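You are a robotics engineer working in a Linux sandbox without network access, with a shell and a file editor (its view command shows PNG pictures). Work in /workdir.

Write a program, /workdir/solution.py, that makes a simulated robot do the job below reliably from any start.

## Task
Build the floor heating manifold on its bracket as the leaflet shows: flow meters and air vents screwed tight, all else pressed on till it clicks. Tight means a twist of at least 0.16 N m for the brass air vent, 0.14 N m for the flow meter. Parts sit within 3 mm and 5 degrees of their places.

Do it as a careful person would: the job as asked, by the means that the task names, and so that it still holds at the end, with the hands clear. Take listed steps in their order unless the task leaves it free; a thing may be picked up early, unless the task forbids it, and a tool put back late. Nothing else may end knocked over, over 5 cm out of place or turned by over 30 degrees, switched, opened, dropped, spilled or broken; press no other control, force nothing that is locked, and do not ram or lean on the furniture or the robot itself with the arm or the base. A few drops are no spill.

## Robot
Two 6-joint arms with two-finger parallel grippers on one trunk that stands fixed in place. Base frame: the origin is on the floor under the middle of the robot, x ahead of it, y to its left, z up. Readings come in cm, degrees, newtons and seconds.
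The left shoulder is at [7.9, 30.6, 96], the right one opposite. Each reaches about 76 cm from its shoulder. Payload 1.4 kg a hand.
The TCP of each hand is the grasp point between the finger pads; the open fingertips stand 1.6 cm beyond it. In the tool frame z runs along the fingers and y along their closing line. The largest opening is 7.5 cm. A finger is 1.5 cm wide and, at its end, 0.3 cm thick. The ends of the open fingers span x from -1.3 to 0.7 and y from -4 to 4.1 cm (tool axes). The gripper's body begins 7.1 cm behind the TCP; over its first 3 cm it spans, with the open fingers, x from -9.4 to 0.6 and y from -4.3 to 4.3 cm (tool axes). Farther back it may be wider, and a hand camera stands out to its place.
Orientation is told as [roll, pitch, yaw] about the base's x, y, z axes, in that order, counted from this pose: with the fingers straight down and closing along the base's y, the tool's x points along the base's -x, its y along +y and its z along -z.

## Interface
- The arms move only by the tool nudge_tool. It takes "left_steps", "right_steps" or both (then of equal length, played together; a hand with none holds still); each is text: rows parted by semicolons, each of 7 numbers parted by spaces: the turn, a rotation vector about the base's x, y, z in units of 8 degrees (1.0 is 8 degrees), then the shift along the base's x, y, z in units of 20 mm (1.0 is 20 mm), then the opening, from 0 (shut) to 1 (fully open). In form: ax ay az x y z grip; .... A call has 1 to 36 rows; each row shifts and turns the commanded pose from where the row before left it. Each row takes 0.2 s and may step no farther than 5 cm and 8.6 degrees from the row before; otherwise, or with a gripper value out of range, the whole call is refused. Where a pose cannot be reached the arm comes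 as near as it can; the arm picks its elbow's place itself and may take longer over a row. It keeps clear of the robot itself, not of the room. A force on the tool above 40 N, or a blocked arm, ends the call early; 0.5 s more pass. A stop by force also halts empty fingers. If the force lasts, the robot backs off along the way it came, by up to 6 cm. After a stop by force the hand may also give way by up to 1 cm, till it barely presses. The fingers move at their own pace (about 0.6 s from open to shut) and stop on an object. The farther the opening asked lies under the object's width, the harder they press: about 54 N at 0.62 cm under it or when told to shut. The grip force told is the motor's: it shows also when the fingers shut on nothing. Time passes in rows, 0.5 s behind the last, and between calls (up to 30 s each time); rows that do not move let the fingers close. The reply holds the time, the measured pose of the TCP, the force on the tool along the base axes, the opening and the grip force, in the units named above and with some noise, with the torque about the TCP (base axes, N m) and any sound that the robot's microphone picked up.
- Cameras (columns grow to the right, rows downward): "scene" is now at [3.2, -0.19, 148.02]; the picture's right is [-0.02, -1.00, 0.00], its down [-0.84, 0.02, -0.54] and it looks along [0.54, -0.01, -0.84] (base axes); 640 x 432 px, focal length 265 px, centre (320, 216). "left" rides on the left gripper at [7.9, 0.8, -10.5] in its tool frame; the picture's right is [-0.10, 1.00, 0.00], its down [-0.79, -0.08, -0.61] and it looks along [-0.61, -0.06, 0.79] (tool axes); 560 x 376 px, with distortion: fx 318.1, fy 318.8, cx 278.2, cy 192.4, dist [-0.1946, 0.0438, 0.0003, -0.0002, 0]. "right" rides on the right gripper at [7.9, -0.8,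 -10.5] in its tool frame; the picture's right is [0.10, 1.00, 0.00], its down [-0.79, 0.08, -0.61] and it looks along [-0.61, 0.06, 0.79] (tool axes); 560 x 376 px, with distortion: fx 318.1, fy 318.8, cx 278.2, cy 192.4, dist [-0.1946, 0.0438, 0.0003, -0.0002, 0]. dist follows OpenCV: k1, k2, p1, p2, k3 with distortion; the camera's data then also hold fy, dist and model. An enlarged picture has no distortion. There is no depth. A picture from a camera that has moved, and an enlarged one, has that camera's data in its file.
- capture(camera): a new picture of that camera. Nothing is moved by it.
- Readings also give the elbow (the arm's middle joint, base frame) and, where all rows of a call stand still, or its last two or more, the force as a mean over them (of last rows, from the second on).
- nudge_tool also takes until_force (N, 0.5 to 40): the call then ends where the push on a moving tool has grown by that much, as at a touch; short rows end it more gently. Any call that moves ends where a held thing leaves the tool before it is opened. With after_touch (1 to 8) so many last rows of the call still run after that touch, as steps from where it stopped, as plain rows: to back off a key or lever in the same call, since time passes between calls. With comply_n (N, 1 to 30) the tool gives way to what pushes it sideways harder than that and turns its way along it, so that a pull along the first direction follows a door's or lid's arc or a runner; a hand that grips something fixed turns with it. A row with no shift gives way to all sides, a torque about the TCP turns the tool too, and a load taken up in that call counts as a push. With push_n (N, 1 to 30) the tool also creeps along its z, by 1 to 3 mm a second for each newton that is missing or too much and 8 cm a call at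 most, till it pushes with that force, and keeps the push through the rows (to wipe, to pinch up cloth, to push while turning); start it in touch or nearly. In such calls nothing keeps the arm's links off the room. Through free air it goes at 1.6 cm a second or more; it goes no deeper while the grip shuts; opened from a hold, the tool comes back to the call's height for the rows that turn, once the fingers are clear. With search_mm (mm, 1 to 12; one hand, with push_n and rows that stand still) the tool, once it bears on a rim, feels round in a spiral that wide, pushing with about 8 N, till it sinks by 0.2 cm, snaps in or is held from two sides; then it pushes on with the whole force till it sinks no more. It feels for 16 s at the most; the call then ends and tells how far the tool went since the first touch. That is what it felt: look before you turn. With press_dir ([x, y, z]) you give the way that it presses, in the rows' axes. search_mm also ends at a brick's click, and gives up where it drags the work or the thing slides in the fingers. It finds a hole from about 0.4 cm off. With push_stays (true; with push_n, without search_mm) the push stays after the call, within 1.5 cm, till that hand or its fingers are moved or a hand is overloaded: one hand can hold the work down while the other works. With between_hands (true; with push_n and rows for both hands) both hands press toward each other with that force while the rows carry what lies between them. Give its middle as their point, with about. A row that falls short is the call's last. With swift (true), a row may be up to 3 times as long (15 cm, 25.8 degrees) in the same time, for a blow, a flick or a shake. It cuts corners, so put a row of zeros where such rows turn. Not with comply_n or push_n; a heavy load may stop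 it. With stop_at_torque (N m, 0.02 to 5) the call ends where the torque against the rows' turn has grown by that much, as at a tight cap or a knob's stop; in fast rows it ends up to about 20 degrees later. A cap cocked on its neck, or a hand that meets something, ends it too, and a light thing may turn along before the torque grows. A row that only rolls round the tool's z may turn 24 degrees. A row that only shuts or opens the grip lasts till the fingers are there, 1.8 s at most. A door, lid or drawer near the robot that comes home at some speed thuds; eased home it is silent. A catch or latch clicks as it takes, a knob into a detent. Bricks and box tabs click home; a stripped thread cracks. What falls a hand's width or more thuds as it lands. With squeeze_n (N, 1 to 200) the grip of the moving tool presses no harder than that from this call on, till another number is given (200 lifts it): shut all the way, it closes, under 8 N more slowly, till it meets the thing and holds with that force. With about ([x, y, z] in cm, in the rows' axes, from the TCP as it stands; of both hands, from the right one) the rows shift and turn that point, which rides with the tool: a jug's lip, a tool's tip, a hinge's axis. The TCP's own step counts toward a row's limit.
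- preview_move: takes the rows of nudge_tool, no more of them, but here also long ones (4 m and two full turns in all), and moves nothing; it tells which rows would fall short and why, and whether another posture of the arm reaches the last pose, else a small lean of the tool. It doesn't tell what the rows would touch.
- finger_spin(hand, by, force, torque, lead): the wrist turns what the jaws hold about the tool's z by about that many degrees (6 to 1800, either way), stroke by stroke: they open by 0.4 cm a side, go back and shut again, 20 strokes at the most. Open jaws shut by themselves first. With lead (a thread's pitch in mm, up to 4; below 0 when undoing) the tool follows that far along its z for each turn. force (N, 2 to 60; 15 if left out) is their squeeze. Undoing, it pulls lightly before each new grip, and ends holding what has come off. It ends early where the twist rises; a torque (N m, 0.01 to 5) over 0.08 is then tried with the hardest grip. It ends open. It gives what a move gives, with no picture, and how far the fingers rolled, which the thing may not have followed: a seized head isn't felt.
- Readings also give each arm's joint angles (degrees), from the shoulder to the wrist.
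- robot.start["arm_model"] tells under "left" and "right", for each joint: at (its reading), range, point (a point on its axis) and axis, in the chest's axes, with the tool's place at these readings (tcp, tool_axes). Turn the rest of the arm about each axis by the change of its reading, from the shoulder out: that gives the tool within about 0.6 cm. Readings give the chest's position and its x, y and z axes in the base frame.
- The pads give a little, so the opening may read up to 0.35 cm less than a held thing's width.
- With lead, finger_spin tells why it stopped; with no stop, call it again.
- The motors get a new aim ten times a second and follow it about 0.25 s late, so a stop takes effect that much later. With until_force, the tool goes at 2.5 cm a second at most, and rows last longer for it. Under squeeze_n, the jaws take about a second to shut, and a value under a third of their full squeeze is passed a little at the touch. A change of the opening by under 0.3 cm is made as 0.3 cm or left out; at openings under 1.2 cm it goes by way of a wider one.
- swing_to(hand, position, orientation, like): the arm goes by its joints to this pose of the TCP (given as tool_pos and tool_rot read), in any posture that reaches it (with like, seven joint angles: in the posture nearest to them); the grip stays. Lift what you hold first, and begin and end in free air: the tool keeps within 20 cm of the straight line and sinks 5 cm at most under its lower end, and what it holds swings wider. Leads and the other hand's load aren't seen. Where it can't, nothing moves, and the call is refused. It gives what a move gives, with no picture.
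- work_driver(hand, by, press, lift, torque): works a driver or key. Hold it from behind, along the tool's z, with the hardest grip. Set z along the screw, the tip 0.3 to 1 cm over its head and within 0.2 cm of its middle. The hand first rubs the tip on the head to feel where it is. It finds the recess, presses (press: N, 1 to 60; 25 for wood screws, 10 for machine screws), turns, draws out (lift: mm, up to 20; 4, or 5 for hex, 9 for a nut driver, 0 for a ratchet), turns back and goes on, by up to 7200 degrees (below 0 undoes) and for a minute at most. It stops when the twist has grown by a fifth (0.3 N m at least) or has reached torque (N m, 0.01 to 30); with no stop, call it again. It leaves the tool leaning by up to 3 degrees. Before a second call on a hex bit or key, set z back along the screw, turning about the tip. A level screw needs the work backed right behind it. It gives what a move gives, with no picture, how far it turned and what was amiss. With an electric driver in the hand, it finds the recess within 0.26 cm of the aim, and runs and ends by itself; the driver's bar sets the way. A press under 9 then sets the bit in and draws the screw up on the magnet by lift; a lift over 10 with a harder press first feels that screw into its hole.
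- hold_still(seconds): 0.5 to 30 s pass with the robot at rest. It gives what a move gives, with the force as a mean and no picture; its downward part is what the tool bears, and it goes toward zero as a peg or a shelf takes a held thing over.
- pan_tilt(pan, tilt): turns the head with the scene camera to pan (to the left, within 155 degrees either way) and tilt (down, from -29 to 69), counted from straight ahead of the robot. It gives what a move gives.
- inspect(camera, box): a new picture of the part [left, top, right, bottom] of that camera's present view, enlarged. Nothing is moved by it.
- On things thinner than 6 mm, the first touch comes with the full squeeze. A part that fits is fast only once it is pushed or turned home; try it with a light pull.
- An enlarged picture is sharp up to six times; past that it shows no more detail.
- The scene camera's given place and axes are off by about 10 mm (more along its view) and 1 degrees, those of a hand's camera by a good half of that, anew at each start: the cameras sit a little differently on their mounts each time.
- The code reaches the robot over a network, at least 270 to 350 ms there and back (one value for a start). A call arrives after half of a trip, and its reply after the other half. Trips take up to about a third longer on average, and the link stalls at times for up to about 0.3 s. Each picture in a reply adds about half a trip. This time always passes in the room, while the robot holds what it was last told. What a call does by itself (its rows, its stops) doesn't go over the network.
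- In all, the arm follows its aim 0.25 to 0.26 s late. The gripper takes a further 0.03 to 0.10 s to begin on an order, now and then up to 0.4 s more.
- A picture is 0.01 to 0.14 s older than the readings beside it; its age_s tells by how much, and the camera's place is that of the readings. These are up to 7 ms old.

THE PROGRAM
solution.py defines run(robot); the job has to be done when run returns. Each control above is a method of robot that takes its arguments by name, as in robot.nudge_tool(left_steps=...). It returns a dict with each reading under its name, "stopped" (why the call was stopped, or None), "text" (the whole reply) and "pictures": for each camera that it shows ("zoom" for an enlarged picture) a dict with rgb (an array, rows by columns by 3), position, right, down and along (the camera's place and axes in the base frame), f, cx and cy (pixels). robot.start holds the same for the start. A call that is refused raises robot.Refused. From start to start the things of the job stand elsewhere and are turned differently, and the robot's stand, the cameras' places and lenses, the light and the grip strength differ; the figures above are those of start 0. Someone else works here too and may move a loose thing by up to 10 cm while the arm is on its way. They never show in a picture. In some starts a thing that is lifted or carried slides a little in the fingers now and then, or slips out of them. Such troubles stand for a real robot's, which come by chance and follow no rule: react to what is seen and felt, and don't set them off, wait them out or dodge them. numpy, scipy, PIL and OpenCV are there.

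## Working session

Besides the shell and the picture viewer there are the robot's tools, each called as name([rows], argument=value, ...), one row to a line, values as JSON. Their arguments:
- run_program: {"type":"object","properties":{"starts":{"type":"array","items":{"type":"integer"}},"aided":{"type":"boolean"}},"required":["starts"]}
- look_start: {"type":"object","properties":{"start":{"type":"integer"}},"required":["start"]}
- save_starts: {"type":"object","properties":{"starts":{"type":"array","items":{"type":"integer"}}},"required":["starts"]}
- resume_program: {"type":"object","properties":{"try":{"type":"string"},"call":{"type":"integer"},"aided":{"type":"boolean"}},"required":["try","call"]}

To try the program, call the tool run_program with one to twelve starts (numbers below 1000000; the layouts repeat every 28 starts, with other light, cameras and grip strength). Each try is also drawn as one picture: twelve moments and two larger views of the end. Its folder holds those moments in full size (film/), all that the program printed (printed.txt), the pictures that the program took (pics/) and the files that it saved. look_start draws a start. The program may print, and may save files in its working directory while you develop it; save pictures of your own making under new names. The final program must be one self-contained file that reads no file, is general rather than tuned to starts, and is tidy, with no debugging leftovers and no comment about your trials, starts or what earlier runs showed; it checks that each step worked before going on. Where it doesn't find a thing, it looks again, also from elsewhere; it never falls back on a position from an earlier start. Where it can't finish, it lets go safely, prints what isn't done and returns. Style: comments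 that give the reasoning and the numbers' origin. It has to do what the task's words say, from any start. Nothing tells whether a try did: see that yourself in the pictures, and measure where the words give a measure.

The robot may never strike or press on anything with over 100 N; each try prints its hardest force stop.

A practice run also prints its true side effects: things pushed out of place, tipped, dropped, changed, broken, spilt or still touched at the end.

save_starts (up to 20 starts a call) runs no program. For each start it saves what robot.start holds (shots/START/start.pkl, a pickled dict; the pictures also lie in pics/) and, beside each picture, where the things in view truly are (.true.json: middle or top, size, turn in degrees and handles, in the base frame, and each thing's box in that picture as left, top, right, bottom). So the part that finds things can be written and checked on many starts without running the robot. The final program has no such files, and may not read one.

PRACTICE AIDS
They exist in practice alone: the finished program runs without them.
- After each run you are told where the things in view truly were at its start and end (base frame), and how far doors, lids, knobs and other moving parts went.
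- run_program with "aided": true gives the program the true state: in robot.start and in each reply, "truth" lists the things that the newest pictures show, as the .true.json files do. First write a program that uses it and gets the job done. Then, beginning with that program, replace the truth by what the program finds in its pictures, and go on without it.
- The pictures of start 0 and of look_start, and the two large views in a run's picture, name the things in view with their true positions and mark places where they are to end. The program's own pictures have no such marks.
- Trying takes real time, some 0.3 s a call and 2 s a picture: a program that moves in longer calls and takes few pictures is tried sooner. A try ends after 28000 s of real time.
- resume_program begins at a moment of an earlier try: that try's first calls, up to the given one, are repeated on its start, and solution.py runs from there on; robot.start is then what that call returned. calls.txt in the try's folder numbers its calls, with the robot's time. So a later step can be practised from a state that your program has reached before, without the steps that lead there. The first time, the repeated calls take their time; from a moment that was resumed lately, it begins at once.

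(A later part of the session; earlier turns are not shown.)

```bash
cd /workdir; ls; wc -l src/*.py; cat mk.sh; cat sec.sh
```

```text
__pycache__
c1.py
c2.py
c3.py
c4.py
c5.py
c6.py
c7.py
cal.py
dev.py
devarm.py
devx.py
exp.py
kin.py
last.sh
lib.py
mk.sh
montage.py
pics
pk.py
runs
sec.sh
shots
solution.py
src
start0
t1.py
t10.py
t11.py
t2.py
t3.py
t4.py
t5.py
t6.py
t7.py
t8.py
t9.py
tmp
util.py
   84 src/00_base.py
  132 src/10_shape.py
  204 src/20_view.py
  148 src/25_models.py
   69 src/28_find.py
   63 src/30_chain.py
  181 src/40_arm.py
   99 src/45_plan.py
  195 src/50_cell.py
  223 src/60_fitter.py
  110 src/70_job.py
 1508 total
#!/bin/bash
cd /workdir; cat src/[0-8]*.py devx.py exp.py > solution.py; python -m py_compile solution.py
#!/bin/bash
# sec.sh run_folder step [n]  -> printed lines of one step
awk -v k="$2" '/^=== STEP/{p=($3==k)} p' /workdir/runs/$1/log.txt | grep -v " found " | sed -E 's/Grip\(toe=([0-9.]+).*squeeze=[0-9]+\)/G\1/; s/  +/ /g; s/\[ /[/g' | cut -c1-${4:-140} | head -${3:-80}
```

```bash
cd /workdir; cat exp.py; cat devx.py; grep RES runs/025_start*/log.txt
```

```text
def run(robot):
    try: go(robot)
    finally: dump()
def go(robot):
    rb=Proxy(robot);c=Job(rb);c.prepare();save(c,'prep')
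    for i in (0,1):
        name,where,seat=c.steps[i];print('=== STEP',i,name)
        if not c.do_step(name,where,seat): return
    save(c,'bars')
    print('=== STEP 3');name,where,seat=c.steps[3];p=c.plan(c.named(name),seat);A=p.arm;c.note('plan',*p[3:]);c.take(p)
    S=seat@flat([0,0,0],p.set_azimuth-p.take_azimuth);c.travel(A,lifted(S,2)@inv(A.hold))
    H=rot([0,0,p.set_azimuth+yaw_of(seat)]);rng=np.random.default_rng(1)
    def at(h,u=0,v=0,tip=0): return nudged(lifted(S,h),np.r_[H@[u,v,0],H@[0,tip,0]])@inv(A.hold)
    def res(tag):
        g=c.gauge(A,S);print('RES',tag,(H.T@g[:3]).round(2),(H.T@g[3:]).round(1),tr(c,name,seat[:3,3]));return g[2]
    for k in range(7):
        for kind in range(3):
            A.move(A.straight(at(1.5,*rng.normal(0,.3,2)),.8),rest=0);c.align(A,S,1.25)
            if kind<2:
                c.lower(A,S,.35)
                if res('peck')>.67:
                    a=np.arange(1,31)*2*np.pi/10;r=np.linspace(.1,.3 if kind==0 else .6,30)
                    A.follow([A.within_reach(at(.35,x*np.cos(b),x*np.sin(b))) for x,b in zip(r,a)]+[A.within_reach(at(.35))]);res('spiral%d'%kind)
            else:
                c.settle(A,at(1.4,.3,0,-7),A.hold[:3,3])
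                A.follow(A.straight(at(.45,.3,0,-7),.4),rest=1)
                A.follow(A.straight(at(.4,-.3,0,-7),.2)+A.straight(at(.3,-.15),.6,at(.4,-.3,0,-7)));res('tilt')
    save(c,'trials')
    for k in range(8):
        A.move(A.straight(at(1.3),.8),rest=0);c.align(A,S,1.25);c.lower(A,S,.35)
        if res('peck')<.67: break
    start=at(.45);f=seat[:3,3]
    for a0,a1 in((0,-20),(-20,-40),(-40,-65)):
        A.follow([A.within_reach(nudged(start,[0,0,0,0,0,x],f)) for x in np.arange(a0,a1-1,-5)],push=(0,0,-5));res('turn%d'%a1)
        G=nudged(start,[0,0,0,0,0,a1],f)
        A.follow([A.within_reach(G)],push=(0,0,2));A.follow([A.within_reach(G)],push=(0,0,4));z=res('pull')
        if z>.75: print('LOOSE');break
        A.follow([A.within_reach(G)])
    A.follow([A.within_reach(G)],push=(0,0,-3));A.follow([A.within_reach(G)]);c.release(A,p.grip);p.thing.pose=lifted(seat,.5);A.look();print('END',tr(c,name,f))
    for i in (14,12):
        name,where,seat=c.steps[i];print('=== STEP',i,name);p=c.plan(c.named(name),seat);A=p.arm;S=c.bring(p,seat);res('in')
        home=A.within_reach(lifted(S,FITTINGS[name].loose-.1)@inv(A.hold))
        for F in range(5,41,5):
            A.follow([home],push=c.push_for(A,F));v,q=A.look();h=A.hold;c.locate_held(A,v,q,[.2,.05,.2,1,3,1]);d=gap(A.hold,h);A.hold=h
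            print('RES push',F,A.force().round(),'slip',d.round(2),tr(c,name,seat[:3,3]),A.heard)
            if A.heard or norm(A.force())>33: break
        A.follow([home]);c.release(A,p.grip);p.thing.pose=seat;c.inspect(A,p.thing);print('END',tr(c,name,seat[:3,3]));p.thing.fixed=True
import pickle,time,os,sys,json
np.set_printoptions(precision=2,suppress=True,linewidth=200)
NAMES={'red flow bar':'red bar','blue return bar':'blue bar','flow meter':'flow meter','red locking collar':'collar','brass air vent':'air vent','white valve head':'valve head','red thermometer':'red thermometer','blue thermometer':'blue thermometer'}
def said(t): return [l for l in t.split('\n') if l and not l.startswith(('left','right','chest','head','time','stops so'))]
class Proxy:
    def __init__(s,robot,n=0): s.rb=robot;s.n=n;s.start=robot.start;s.Refused=robot.Refused;s.truth=[];s.t=0
    def __getattr__(s,k):
        if k.startswith('__') or k=='rb': raise AttributeError(k)
        def f(**kw):
            s.n+=1;r=getattr(s.rb,k)(**kw)
            if 'truth' in r and k in('capture','inspect'): s.truth=r['truth']
            s.t=r.get('time',s.t)
            if k=='nudge_tool' and said(r['text']): print('   [%d] SAID'%s.n,said(r['text']))
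            return r
        return f
    def __getstate__(s): return dict(n=s.n,t=s.t,truth=[])
LOG=open('log.txt','a',buffering=1) if os.path.basename(os.getcwd())!='workdir' or __name__!='lib' else None
_print=print
def print(*w,**k): _print(*w,**k,file=LOG)
def say(*w): print(*w);_print(*w)
def _note(self,*w): print('[%d %.0f]'%(self.robot.n,self.robot.t),*[round(float(x),2) if isinstance(x,(float,np.floating)) else x for x in w])
Cell.note=_note
def _ns():
    import types;m=types.ModuleType('devns');m.__dict__.update(globals());sys.modules['devns']=m
    for v in list(globals().values()):
        if isinstance(v,type) and v.__module__ in('<run_path>','devns','__main__'): v.__module__='devns'
def save(c,tag):
    _ns();pickle.dump(c,open('ck_%s.pkl'%tag,'wb'));print('CHECKPOINT',tag,c.robot.n)
def restore(robot,path):
    _ns();c=pickle.load(open('/workdir/runs/'+path,'rb'));c.robot.__dict__.update(rb=robot,start=robot.start,Refused=robot.Refused);return c
def show(a,tag):
    r=a.reply;k=a.side;T=a.here()
    print('[%d %.0f]'%(a.robot.n,r['time']),tag,'err',gap(T,a.pose_at(a.goal)),'p',T[:3,3],'F',a.force(),r[k+'_torque'],r[k+'_gripper_width'],r[k+'_finger_force'])
def truth(c,name,near=None):
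    ts=[t for t in c.robot.truth if NAMES.get(t['name'])==name]
    if near is not None: ts=sorted(ts,key=lambda t:norm(np.array(t['centre'])-near))[:1]
    print('   TRUTH',name,*['%s yaw %s tilt %s z %s;'%(t['centre'],t['yaw'],t['tilt'],t['foot_top_z']) for t in ts])
def hzoom(c,arm,P,k=3):
    v=arm.robot.start['pictures'][arm.side] if 0 else None
    p=carry(inv(arm.here()@arm.mount),P);u,w=278+300*p[0]/p[2],192+300*p[1]/p[2];a,b=280/k,188/k
    u=np.clip(u,a,560-a);w=np.clip(w,b,376-b)
    return c.robot.inspect(camera=arm.side,box=[int(u-a),int(w-b),int(u+a),int(w+b)])
def up(T,h): return nudged(T,[0,0,h,0,0,0])
def err(a,goal,tag=''):
    T=a.here();print('[%d %.0f]'%(a.robot.n,a.reply['time']),tag,'off',gap(T,goal),'F',a.force(),a.reply[a.side+'_torque'],a.width(),'bias',a.bias)

LOOKS=[]
_see=Cell.see_hand
def _see_hand(self,arm,view,q,give=0.0):
    r=_see(self,arm,view,q,give)
    LOOKS.append(dict(call=self.robot.n,side=arm.side,q=q,way=arm.way.copy(),aim=arm.aim.copy(),trail=list(getattr(arm,'trail',[]))[-6:],load=arm.load,give=give,seen=r,T=arm.pose_at(q),mount=arm.mount,width=arm.width(),
        held=arm.held and (arm.held.name,arm.hold.copy()),force=arm.force(),things=[(t.name,t.pose.copy(),t.fixed) for t in self.things if t is not arm.held],truth=self.robot.truth))
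    return r
Cell.see_hand=_see_hand
_send=Arm.send
def _send2(self,aims,rest=0,**o):
    try: _send(self,aims,rest,**o)
    finally: self.trail=(getattr(self,'trail',[])+[self.joints()])[-8:]
Arm.send=_send2
def dump(): pickle.dump(LOOKS,open('looks.pkl','wb'))
def tr(c,name,near):
    ts=sorted([t for t in c.robot.truth if NAMES.get(t['name'])==name],key=lambda t:norm(np.array(t['centre'])-near))[:1]
    return ' '.join('%s t%s z%s'%(t['centre'][:2],t['tilt'],t['foot_top_z'][0]) for t in ts)
runs/025_start0/log.txt:RES peck [-0.01  0.02  0.45] [ 0.   0.6 -0. ] [62.5, -6.5] t0 z86.3
runs/025_start0/log.txt:RES peck [-0.   -0.02  0.45] [-0.3  0.8  0.2] [62.5, -6.5] t0 z86.3
runs/025_start0/log.txt:RES tilt [-0.05 -0.01  0.52] [-0.2 -1.9  0.8] [62.5, -6.5] t0 z86.3
runs/025_start0/log.txt:RES peck [0.03 0.01 0.46] [-0.   0.5  0.3] [62.5, -6.5] t0 z86.3
runs/025_start0/log.txt:RES peck [0.17 0.06 0.7 ] [ 0.5 -0.9  0.2] [62.5, -6.4] t3 z86.5
runs/025_start0/log.txt:RES spiral1 [0.06 0.02 0.56] [1.4 2.6 0.4] [62.6, -6.5] t3 z86.3
runs/025_start0/log.txt:RES tilt [ 0.1  -0.44  0.78] [-0.9 -1.   0.3] [62.8, -6.7] t2 z86.6
runs/025_start0/log.txt:RES peck [0.09 0.03 0.47] [ 0.6 -0.4  0. ] [62.5, -6.5] t0 z86.3
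runs/025_start0/log.txt:RES peck [0.17 0.03 0.48] [ 0.4 -1.1  0.4] [62.5, -6.5] t0 z86.3
runs/025_start0/log.txt:RES tilt [ 0.14 -0.44  0.79] [-1.2 -0.9  0.3] [62.9, -6.6] t2 z86.6
runs/025_start0/log.txt:RES peck [ 0.17 -0.03  0.68] [-0.4 -1.1  0.4] [62.5, -6.4] t3 z86.4
runs/025_start0/log.txt:RES spiral0 [0.12 0.04 0.48] [ 0.5 -0.7  0.5] [62.5, -6.5] t0 z86.3
runs/025_start0/log.txt:RES peck [ 0.21 -0.04  0.73] [-0.7 -0.8  0.3] [62.6, -6.4] t2 z86.5
runs/025_start0/log.txt:RES spiral1 [0.13 0.04 0.47] [ 0.5 -0.7  0.4] [62.5, -6.5] t0 z86.3
runs/025_start2/log.txt:RES peck [-0.09 -0.03  0.52] [-0.1  0.2 -0.4] [62.5, -1.5] t0 z86.3
runs/025_start2/log.txt:RES peck [-0.01 -0.01  0.79] [-0.1 -0.9 -0.2] [62.5, -1.5] t1 z86.5
runs/025_start2/log.txt:RES spiral1 [-0.06 -0.03  0.51] [-0.2  0.3  0. ] [62.5, -1.5] t0 z86.3
runs/025_start2/log.txt:RES tilt [-0.12 -0.05  0.68] [ 0.2 -0.1 -0.3] [62.6, -1.5] t2 z86.4
runs/025_start2/log.txt:RES peck [-0.1  -0.02  0.52] [ 0.1  0.6 -0.4] [62.5, -1.5] t0 z86.3
runs/025_start2/log.txt:RES peck [0.07 0.02 0.74] [ 0.3 -1.4 -0.3] [62.5, -1.4] t3 z86.4
runs/025_start2/log.txt:RES spiral1 [-0.01 -0.01  0.5 ] [0.1 0.3 0.2] [62.5, -1.5] t0 z86.3
runs/025_start7/log.txt:RES peck [ 0.08 -0.01  0.45] [ 0.  -0.1  0.5] [62.5, -6.5] t0 z86.3
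runs/025_start7/log.txt:RES peck [ 0.08 -0.01  0.45] [-0.1  0.   0.4] [62.5, -6.5] t0 z86.3
runs/025_start7/log.txt:RES tilt [ 0.03 -0.17  0.67] [ 0.6 -0.5  0.2] [62.6, -6.7] t1 z86.5
runs/025_start7/log.txt:RES peck [ 0.11 -0.01  0.44] [-0.1  0.1  0.3] [62.5, -6.5] t0 z86.3
runs/025_start7/log.txt:RES peck [0.06 0.03 0.55] [ 1.1 -0.4  0. ] [62.5, -6.6] t2 z86.4
runs/025_start7/log.txt:RES tilt [ 0.04 -0.17  0.66] [-0.5 -0.5  0.3] [62.6, -6.7] t1 z86.5
runs/025_start7/log.txt:RES peck [ 0.08 -0.01  0.44] [0.  0.2 0.5] [62.5, -6.5] t0 z86.3
runs/025_start7/log.txt:RES peck [ 0.13 -0.01  0.44] [0.1 0.  0.6] [62.5, -6.5] t0 z86.3
runs/025_start7/log.txt:RES tilt [ 0.4  -0.3   0.77] [-0.2 -2.9  0.4] [62.9, -6.4] t3 z86.5
runs/025_start7/log.txt:RES peck [ 0.13 -0.03  0.63] [ 0.2 -2.3  0.4] [62.5, -6.5] t4 z86.4
runs/025_start7/log.txt:RES peck [ 0.07 -0.16  0.66] [-0.2 -0.8  0. ] [62.6, -6.6] t2 z86.5
runs/025_start7/log.txt:RES tilt [ 0.12 -0.01  0.44] [ 0.1 -0.2  0.6] [62.5, -6.5] t0 z86.3
runs/025_start7/log.txt:RES peck [ 0.07 -0.01  0.45] [ 0.1 -0.3  0.1] [62.5, -6.5] t0 z86.3
runs/025_start7/log.txt:RES peck [ 0.1  -0.02  0.45] [-0.  -0.3  0.5] [62.5, -6.5] t0 z86.3
runs/025_start7/log.txt:RES tilt [ 0.02 -0.02  0.51] [ 0.1 -2.1  0.2] [62.5, -6.5] t0 z86.3
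```

```bash
cd /workdir; cat src/00_base.py src/10_shape.py src/20_view.py
```

```text
from collections import namedtuple
from functools import cache
from itertools import product

import cv2
import numpy as np
from scipy.spatial import ConvexHull, cKDTree
from scipy.spatial.transform import Rotation

UP = np.array([0.0, 0.0, 1.0])
FINGERS_DOWN = np.diag([-1.0, 1.0, -1.0])       # the tool's axes at roll = pitch = yaw = 0


# ---------------------------------------------------------------- poses (4 x 4, cm and degrees)

def rot(vector):
    """The rotation by a rotation vector in degrees."""
    return cv2.Rodrigues(np.radians(np.asarray(vector, float)))[0]


def rotvec(R):
    return np.degrees(Rotation.from_matrix(R).as_rotvec())


def pose(position=(0, 0, 0), R=None):
    T = np.eye(4)
    T[:3, 3] = position
    if R is not None:
        T[:3, :3] = R
    return T


def flat(position, yaw=0.0):
    return pose(position, rot([0, 0, yaw]))


def inv(T):
    return pose(-T[:3, :3].T @ T[:3, 3], T[:3, :3].T)


def carry(T, points):
    return np.asarray(points, float) @ T[:3, :3].T + T[:3, 3]


def nudged(T, step, about=None):
    """T turned by step[3:] about a point (its own origin if none is given) and shifted by step[:3]."""
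    about = T[:3, 3] if about is None else np.asarray(about, float)
    R = rot(step[3:])
    return pose(about - R @ about + step[:3], R) @ T


def lifted(T, height):
    return pose(height * UP) @ T


def gap(goal, T):
    """The step for nudged() that takes T to goal."""
    return np.r_[goal[:3, 3] - T[:3, 3], rotvec(goal[:3, :3] @ T[:3, :3].T)]


def norm(v):
    return float(np.linalg.norm(v))


def unit(v):
    return np.asarray(v, float) / np.linalg.norm(v, axis=-1, keepdims=True)


def yaw_of(T):
    return float(np.degrees(np.arctan2(T[1, 0], T[0, 0])))


def lean_of(T):
    return float(np.degrees(np.arccos(np.clip(T[2, 2], -1, 1))))


def wrap(angle):
    return (angle + 180.0) % 360.0 - 180.0


def attitude(azimuth, tilt):
    """Tool axes with a level closing line, the fingers raised by tilt from straight down toward azimuth."""
    return rot([0, 0, azimuth]) @ rot([0, -tilt, 0]) @ FINGERS_DOWN


# ---------------------------------------------------------------- shapes: visible edges and solid bodies

class Shape:
    """Edges and coloured spots to look for in pictures, and convex solids that hide them and block the hand."""

    def __init__(self):
        self.lines, self.rings, self.cones, self.rods = [], [], [], []
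        self.solids, self.corners, self.spots = [], [], {}

    def solid(self, corners):
        corners = np.asarray(corners, float)
        self.corners.append(corners)
        self.solids.append(np.unique(ConvexHull(corners).equations.round(7), axis=0))

    def outline(self, corners, closed=True):
        corners = np.asarray(corners, float)
        ends = np.roll(corners, -1, axis=0)
        self.lines += list(zip(corners, ends))[:len(corners) - (not closed)]

    def box(self, xs, ys, zs, edges='top sides bottom'):
        level = [[(xs[i], ys[j], z) for i, j in ((0, 0), (0, 1), (1, 1), (1, 0))] for z in zs]
        self.solid(level[0] + level[1])
        if 'bottom' in edges:
            self.outline(level[0])
        if 'top' in edges:
            self.outline(level[1])
        if 'sides' in edges:
            self.lines += [(np.array(a, float), np.array(b, float)) for a, b in zip(*level)]

    def beam(self, size, radius, ys):
        """A square beam along y that stands on z = 0, with its long edges rounded."""
        inner, section = size / 2 - radius, []
        for quarter, (x, z) in enumerate(((1, 1), (-1, 1), (-1, -1), (1, -1))):
            self.rods.append((x * inner, size / 2 + z * inner, radius, ys))
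            section += [(x * inner + radius * np.cos(a), size / 2 + z * inner + radius * np.sin(a))
                        for a in (quarter + np.arange(4) / 3) * np.pi / 2]
        self.solid([(x, y, z) for x, z in section for y in ys])

    def ring(self, radius, z, at=(0, 0)):
        self.rings.append((at[0], at[1], z, radius))

    def paint(self, colour, point, normal=UP):
        self.spots.setdefault(colour, []).append(np.r_[point, normal])

    def paint_round(self, colour, radius, z, normal, at=(0, 0)):
        """Spots all round; normal is given as (outward, upward)."""
        for a in np.arange(12) * np.pi / 6:
            out = np.array([np.cos(a), np.sin(a), 0])
            self.paint(colour, np.r_[at, z] + radius * out, normal[0] * out + normal[1] * UP)

    def lathe(self, profile, at=(0, 0), rings=None):
        """A turned body from (radius, z) pairs; rings names the pairs that show as edges (all if None)."""
        turn = np.arange(20) * np.pi / 10
        for i, (r, z) in enumerate(profile):
            if rings is None or i in rings:
                self.ring(r, z, at)
        for (r0, z0), (r1, z1) in zip(profile, profile[1:]):
            if z1 > z0:
                self.cones.append((at[0], at[1], z0, r0, z1, r1))
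                self.solid([(at[0] + r * np.cos(a), at[1] + r * np.sin(a), z)
                            for r, z in ((r0, z0), (r1, z1)) for a in turn])

    def edges(self, eye, step):
        """Points along all edges as seen from eye, with their tangents and the number of their curve."""
        lines, curves = list(self.lines), []
        for x, y, z0, r0, z1, r1 in self.cones:
            slope = (r1 - r0) / (z1 - z0)
            cosine = (r0 + slope * (eye[2] - z0)) / max(np.hypot(eye[0] - x, eye[1] - y), 1e-6)
            if abs(cosine) < 1 and z1 - z0 > 0.25:
                for side in (-1, 1):
                    a = np.arctan2(eye[1] - y, eye[0] - x) + side * np.arccos(cosine)
                    lines.append([np.array([x + r * np.cos(a), y + r * np.sin(a), z])
                                  for r, z in ((r0, z0), (r1, z1))])
        for (x, z, r, ys), side in product(self.rods, (-1, 1)):
            a = np.arctan2(eye[2] - z, eye[0] - x) + side * np.arccos(r / max(np.hypot(eye[0] - x, eye[2] - z), r))
            lines.append([np.array([x + r * np.cos(a), y, z + r * np.sin(a)]) for y in ys])
        for a, b in lines:
            n = max(2, int(norm(b - a) / step))
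            share = (np.arange(n)[:, None] + 0.5) / n
            curves.append((a + share * (b - a), np.tile(unit(b - a), (n, 1))))
        for x, y, z, r in self.rings:
            n = max(10, int(2 * np.pi * r / step))
            a = np.arctan2(y - eye[1], x - eye[0]) + (np.arange(n) + 0.5) * 2 * np.pi / n
            curves.append((np.c_[x + r * np.cos(a), y + r * np.sin(a), np.full(n, z)],
                           np.c_[-np.sin(a), np.cos(a), np.zeros(n)]))
        return (np.vstack([c[0] for c in curves]), np.vstack([c[1] for c in curves]),
                np.concatenate([np.full(len(c[0]), i) for i, c in enumerate(curves)]))

    def hides(self, points, eye, grow=-0.02):
        """Which points lie behind a solid, seen from eye (all in this shape's frame)."""
        hidden = np.zeros(len(points), bool)
        rays = eye - points
        lengths = np.einsum('ij,ij->i', rays, rays)
        for planes, corners in zip(self.solids, self.corners):
            middle = corners.mean(0)
            share = np.clip(np.einsum('ij,ij->i', middle - points, rays) / lengths, 0, 1)
            reach = np.linalg.norm(corners - middle, axis=1).max() + 2 * abs(grow)
            near = ~hidden & (np.linalg.norm(points + share[:, None] * rays - middle, axis=1) < reach)
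            if near.any():
                outside = points[near] @ planes[:, :3].T + planes[:, 3] - grow
                rate = rays[near] @ planes[:, :3].T
                cut = -outside / np.where(np.abs(rate) < 1e-9, 1e-9, rate)
                enter = np.where(rate <= -1e-9, cut, 0).max(1)
                leave = np.where(rate > -1e-9, cut, 1).min(1)
                hidden[near] = leave > enter
        return hidden

    @cache
    def bounds(self):
        points = np.vstack(self.corners)
        return points.min(0), points.max(0)

    def middle(self):
        return np.mean(self.bounds(), axis=0)

    def large(self):
        return np.ptp(self.bounds(), axis=0).max() > 10

    @cache
    def hull(self):
        """Points on the solids, a centimetre or less apart along their outer edges."""
        points = np.vstack(self.corners)
        outer = points[ConvexHull(points).vertices]
        if not self.large():
            return outer
        return np.vstack([np.linspace(p, p * [1, 0, 1], 16) for p in outer] + [points[::3]])

    def distance(self, points):
        """About how far each point lies outside the solids (negative within)."""
        return np.min([(points @ planes[:, :3].T + planes[:, 3]).max(1) for planes in self.solids], axis=0)


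# ---------------------------------------------------------------- pictures, and fitting shapes to them

class View:
    """One picture with its lens; read is the camera's pose as the robot tells it."""

    def __init__(self, picture):
        self.rgb = np.asarray(picture['rgb'])
        self.height, self.width = self.rgb.shape[:2]
        axes = np.array([picture['right'], picture['down'], picture['along']], float).T
        self.read = pose(picture['position'], Rotation.from_matrix(axes).as_matrix())
        self.focal = np.array([picture['f'], picture.get('fy', picture['f'])], float)
        # The told centre counts from the picture's corner, pixel indices from the first pixel's middle.
        self.centre = np.array([picture['cx'], picture['cy']], float) - 0.5
        self.dist = np.array(picture['dist'], float) if 'dist' in picture else None
        self.smooth = cv2.GaussianBlur(self.rgb.astype(np.float32), (0, 0), 0.8)

    def project(self, points):
        """Pixels of points given in the camera's frame."""
        xy = points[..., :2] / np.maximum(points[..., 2:], 0.1)
        if self.dist is not None:
            k1, k2, p1, p2, k3 = self.dist
            x, y = xy[..., 0], xy[..., 1]
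            r2 = x * x + y * y
            k = 1 + r2 * (k1 + r2 * (k2 + r2 * k3))
            xy = np.stack([x * k + 2 * p1 * x * y + p2 * (r2 + 2 * x * x),
                           y * k + p1 * (r2 + 2 * y * y) + 2 * p2 * x * y], -1)
        return xy * self.focal + self.centre

    def rays(self, pixels):
        """Directions in the camera's frame through these pixels."""
        xy = (np.asarray(pixels, float).reshape(-1, 2) - self.centre) / self.focal
        if self.dist is not None:
            xy = cv2.undistortPoints(xy[:, None], np.eye(3), self.dist)[:, 0]
        return np.c_[xy, np.ones(len(xy))]

    def grain(self, blur):
        """At each pixel the direction of the edge there (cosine and sine of twice its angle), faded where weak."""
        image = cv2.GaussianBlur(self.smooth, (0, 0), blur)
        level = image.mean(2, keepdims=True) + 25
        gx, gy = (cv2.Sobel(image, cv2.CV_32F, *d, scale=0.125) / level for d in ((1, 0), (0, 1)))
        power = (gx * gx + gy * gy).sum(2) + (0.06 / blur) ** 2
        return np.dstack([(gx * gx - gy * gy).sum(2) / power, 2 * (gx * gy).sum(2) / power]).astype(np.float32)

    def inside(self, pixels, margin=2):
        return np.all((pixels > margin) & (pixels < np.array([self.width, self.height]) - 1 - margin), axis=-1)

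    def sample(self, image, pixels):
        pixels = np.asarray(pixels, np.float32)
        return cv2.remap(image, pixels[..., 0], pixels[..., 1], cv2.INTER_LINEAR,
                         borderMode=cv2.BORDER_REPLICATE)


class Trace:
    """The edge points of one shape that a view can see."""

    def __init__(self, view, shape, in_camera, covers=(), spacing=4.0):
        """in_camera is the shape's pose in the camera's frame; covers holds (shape, such a pose, margin)."""
        self.view = view
        eye = inv(in_camera)[:3, 3]
        middle = np.vstack(shape.corners).mean(0)
        points, tangents, curve = shape.edges(eye, spacing * norm(eye - middle) / view.focal[0])
        seen = carry(in_camera, points)
        keep = (seen[:, 2] > 2) & view.inside(view.project(seen), 3)
        keep[keep] = ~shape.hides(points[keep], eye)
        for cover, cover_pose, margin in covers:
            back = inv(cover_pose)
            keep[keep] = ~cover.hides(carry(back, seen[keep]), back[:3, 3], margin)
        self.points, self.tangents, self.curve = points[keep], tangents[keep], curve[keep]
        # Where edges crowd together, as on circles seen from the side, they share one vote.
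        pixels = self.pixels(in_camera)
        self.votes = 1 / cKDTree(pixels).query_ball_point(pixels, 0.7 * spacing, return_length=True)

    def __len__(self):
        return len(self.points)

    def pixels(self, in_camera):
        return self.view.project(carry(in_camera, self.points))

    def normals(self, in_camera):
        along = self.view.project(carry(in_camera, self.points + 0.01 * self.tangents)) - self.pixels(in_camera)
        return unit(along[:, ::-1] * [1, -1] + 1e-12)

    def snap(self, in_camera, reach):
        """For each point the nearest clear edge across its curve: pixel, normal and a weight from 0 to 1."""
        pixels, normals = self.pixels(in_camera), self.normals(in_camera)
        offsets = np.arange(-reach - 1.5, reach + 1.6, 0.5)
        across = pixels[:, None] + offsets[None, :, None] * normals[:, None]
        along = normals[:, None, ::-1] * [1, -1]
        colour = sum(self.view.sample(self.view.smooth, across + s * along) for s in (-1.3, 0, 1.3)) / 3
        # Neighbours on one curve share their evidence, which lifts faint edges out of the grain.
        shared = colour.copy()
        close = (np.diff(self.curve) == 0) & (np.linalg.norm(np.diff(pixels, axis=0), axis=1) < 8)
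        both = np.r_[False, close] & np.r_[close, False]
        shared[both] = (np.roll(colour, 1, 0)[both] + 2 * colour[both] + np.roll(colour, -1, 0)[both]) / 4
        # Contrast relative to brightness, so that dark and bright edges count alike.
        slope = (shared[:, 2:] - shared[:, :-2]) / (shared[:, 1:-1].mean(2, keepdims=True) + 25)
        strength = np.linalg.norm(slope, axis=2)
        offsets = offsets[2:-2]
        left, middle, right = strength[:, :-2], strength[:, 1:-1], strength[:, 2:]
        merit = np.where((middle >= left) & (middle > right), middle / (middle + 0.08), 0)
        best = np.argmax(merit * np.exp(-0.7 * (offsets / reach) ** 2), axis=1)
        rows = np.arange(len(best))
        a, b, c = left[rows, best], middle[rows, best], right[rows, best]
        shift = offsets[best] + 0.5 * np.clip(0.5 * (a - c) / np.minimum(a - 2 * b + c, -1e-9), -0.5, 0.5)
        weight = np.where(merit[rows, best] > 0, b * b / (b * b + 0.035 ** 2), 0)
        return pixels + shift[:, None] * normals, normals, weight


class Sight:
    """A shape expected in a view; place(x) gives its pose in the camera's frame for the unknowns x."""

    def __init__(self, view, shape, place, covers=()):
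        self.view, self.shape, self.place, self.covers = view, shape, place, covers

    def trace(self, x, spacing=4.0):
        covers = self.covers(x) if callable(self.covers) else self.covers
        return Trace(self.view, self.shape, self.place(x), covers, spacing)

    def slopes(self, trace, x, sigma):
        """The trace's pixels, and how they move for one sigma of each unknown."""
        pixels = trace.pixels(self.place(x))
        moved = [trace.pixels(self.place(x + 1e-3 * step)) for step in np.diag(sigma)]
        return pixels, (np.stack(moved, -1) - pixels[..., None]) / 1e-3


class Fit:
    """The unknowns x (zero give or take sigma) that lay the sights' edges on those of the pictures."""

    def __init__(self, sights, sigma, search=True):
        self.sights, self.sigma = sights, np.asarray(sigma, float)
        starts, reach = self.search() if search else ([np.zeros(len(sigma))], 5.0)
        tried = [self.refine(x, [reach, 0.7 * reach, 0.5 * reach]) for x in starts] if len(starts) > 1 else []
        x = max(tried, key=lambda t: t[1] - 0.004 * norm(t[0] / self.sigma) ** 2)[0] if tried else starts[0]
        reaches = [r for r in (reach, 0.7 * reach) if r > 4 and not tried] + [4, 3, 2.5, 2, 2]
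        self.x, self.support, self.count, self.cov = self.refine(x, reaches)

    def search(self, span=2.6, budget=40000):
        """Scores a grid over the prior, finest where the edges move most; gives its best distinct peaks."""
        zero = np.zeros(len(self.sigma))
        traces = [(sight, sight.trace(zero)) for sight in self.sights]
        thin = max(1, sum(trace.votes.sum() for _, trace in traces) / 160)
        terms = []
        for sight, trace in traces:
            if len(trace):
                pixels, slopes = sight.slopes(trace, zero, self.sigma)
                some = np.unique(np.cumsum(trace.votes) // thin, return_index=True)[1]
                terms.append((sight.view, pixels[some], slopes[some], trace.normals(sight.place(zero))[some]))
        if not terms:
            return [zero], 5.0
        across = np.vstack([np.einsum('ni,nik->nk', normals, slopes) for _, _, slopes, normals in terms])
        power, axes = np.linalg.eigh(across.T @ across / len(across))
        swing, pitch = np.sqrt(np.maximum(power, 1e-9)), 1.5
        while np.prod(2 * np.floor(span * swing / pitch + 0.5) + 1) > budget:
            pitch *= 1.1
        ticks = [np.arange(-n, n + 1) * pitch / s for s, n in zip(swing, np.floor(span * swing / pitch + 0.5))]
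        grid = np.stack(np.meshgrid(*ticks, indexing='ij'), -1).reshape(-1, len(swing))
        grid = grid[np.linalg.norm(grid, axis=1) < span + 1.0]
        units = (grid @ axes.T).astype(np.float32)
        score = np.zeros(len(grid))
        for view, pixels, slopes, normals in terms:
            field = view.grain(max(1.0, 0.8 * pitch))
            nx, ny = normals.T
            along = np.c_[nx * nx - ny * ny, 2 * nx * ny].astype(np.float32).ravel()
            for i in range(0, len(grid), 8000):
                at = (units[i:i + 8000] @ slopes.reshape(-1, len(swing)).T.astype(np.float32)
                      + pixels.ravel().astype(np.float32)).reshape(-1, len(pixels), 2)
                score[i:i + 8000] += cv2.remap(field, at, None, cv2.INTER_NEAREST).reshape(len(at), -1) @ along
        score = score / len(across) - 0.003 * (grid ** 2).sum(1)
        starts, best = [], score.max()
        while len(starts) < 4 and score.max() >= best - 0.3 * abs(best):
            k = np.argmax(score)
            starts.append(units[k] * self.sigma)
            score[np.linalg.norm((grid - grid[k]) * swing, axis=1) < 2.2 * pitch] = -np.inf
        return starts, max(5.0, 2.2 * pitch)

    def refine(self, x, reaches):
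        """Gauss-Newton on snapped edges; also gives the share of the edges found, their number and x's covariance."""
        x = np.array(x, float)
        for turn, reach in enumerate(reaches):
            if turn % 3 == 0:
                traces = [(sight, sight.trace(x)) for sight in self.sights]
            rows, misses, weights, votes, noise = [np.zeros((0, len(x)))], [[]], [[]], [[]], [[]]
            for sight, trace in traces:
                if len(trace):
                    in_camera = sight.place(x)
                    found, normals, weight = trace.snap(in_camera, reach)
                    pixels, slopes = sight.slopes(trace, x, self.sigma)
                    rows.append(np.einsum('ni,nik->nk', normals, slopes))
                    misses.append(np.einsum('ni,ni->n', normals, found - pixels))
                    weights.append(weight * trace.votes)
                    votes.append(trace.votes)
                    # The models are good to about 0.3 mm, which is more pixels the closer the view.
                    noise.append(np.hypot(0.8, 0.03 * sight.view.focal[0] / carry(in_camera, trace.points)[:, 2]))
            rows, misses, weights, votes, noise = np.vstack(rows), *map(np.concatenate, (misses, weights, votes, noise))
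            step = np.zeros(len(x))
            for _ in range(3):
                trust = weights / (1 + ((misses - rows @ step) / (0.5 * reach)) ** 2) ** 2 / noise ** 2
                information = rows.T @ (rows * trust[:, None]) + np.eye(len(x))
                step = np.linalg.solve(information, rows.T @ (trust * misses) - x / self.sigma)
            x = x + step * self.sigma
        hits = weights * np.exp(-0.5 * ((misses - rows @ step) / np.maximum(1.0, 0.4 * noise)) ** 2)
        return x, hits.sum() / max(votes.sum(), 1), len(hits), np.linalg.inv(information) * np.outer(self.sigma, self.sigma)
```

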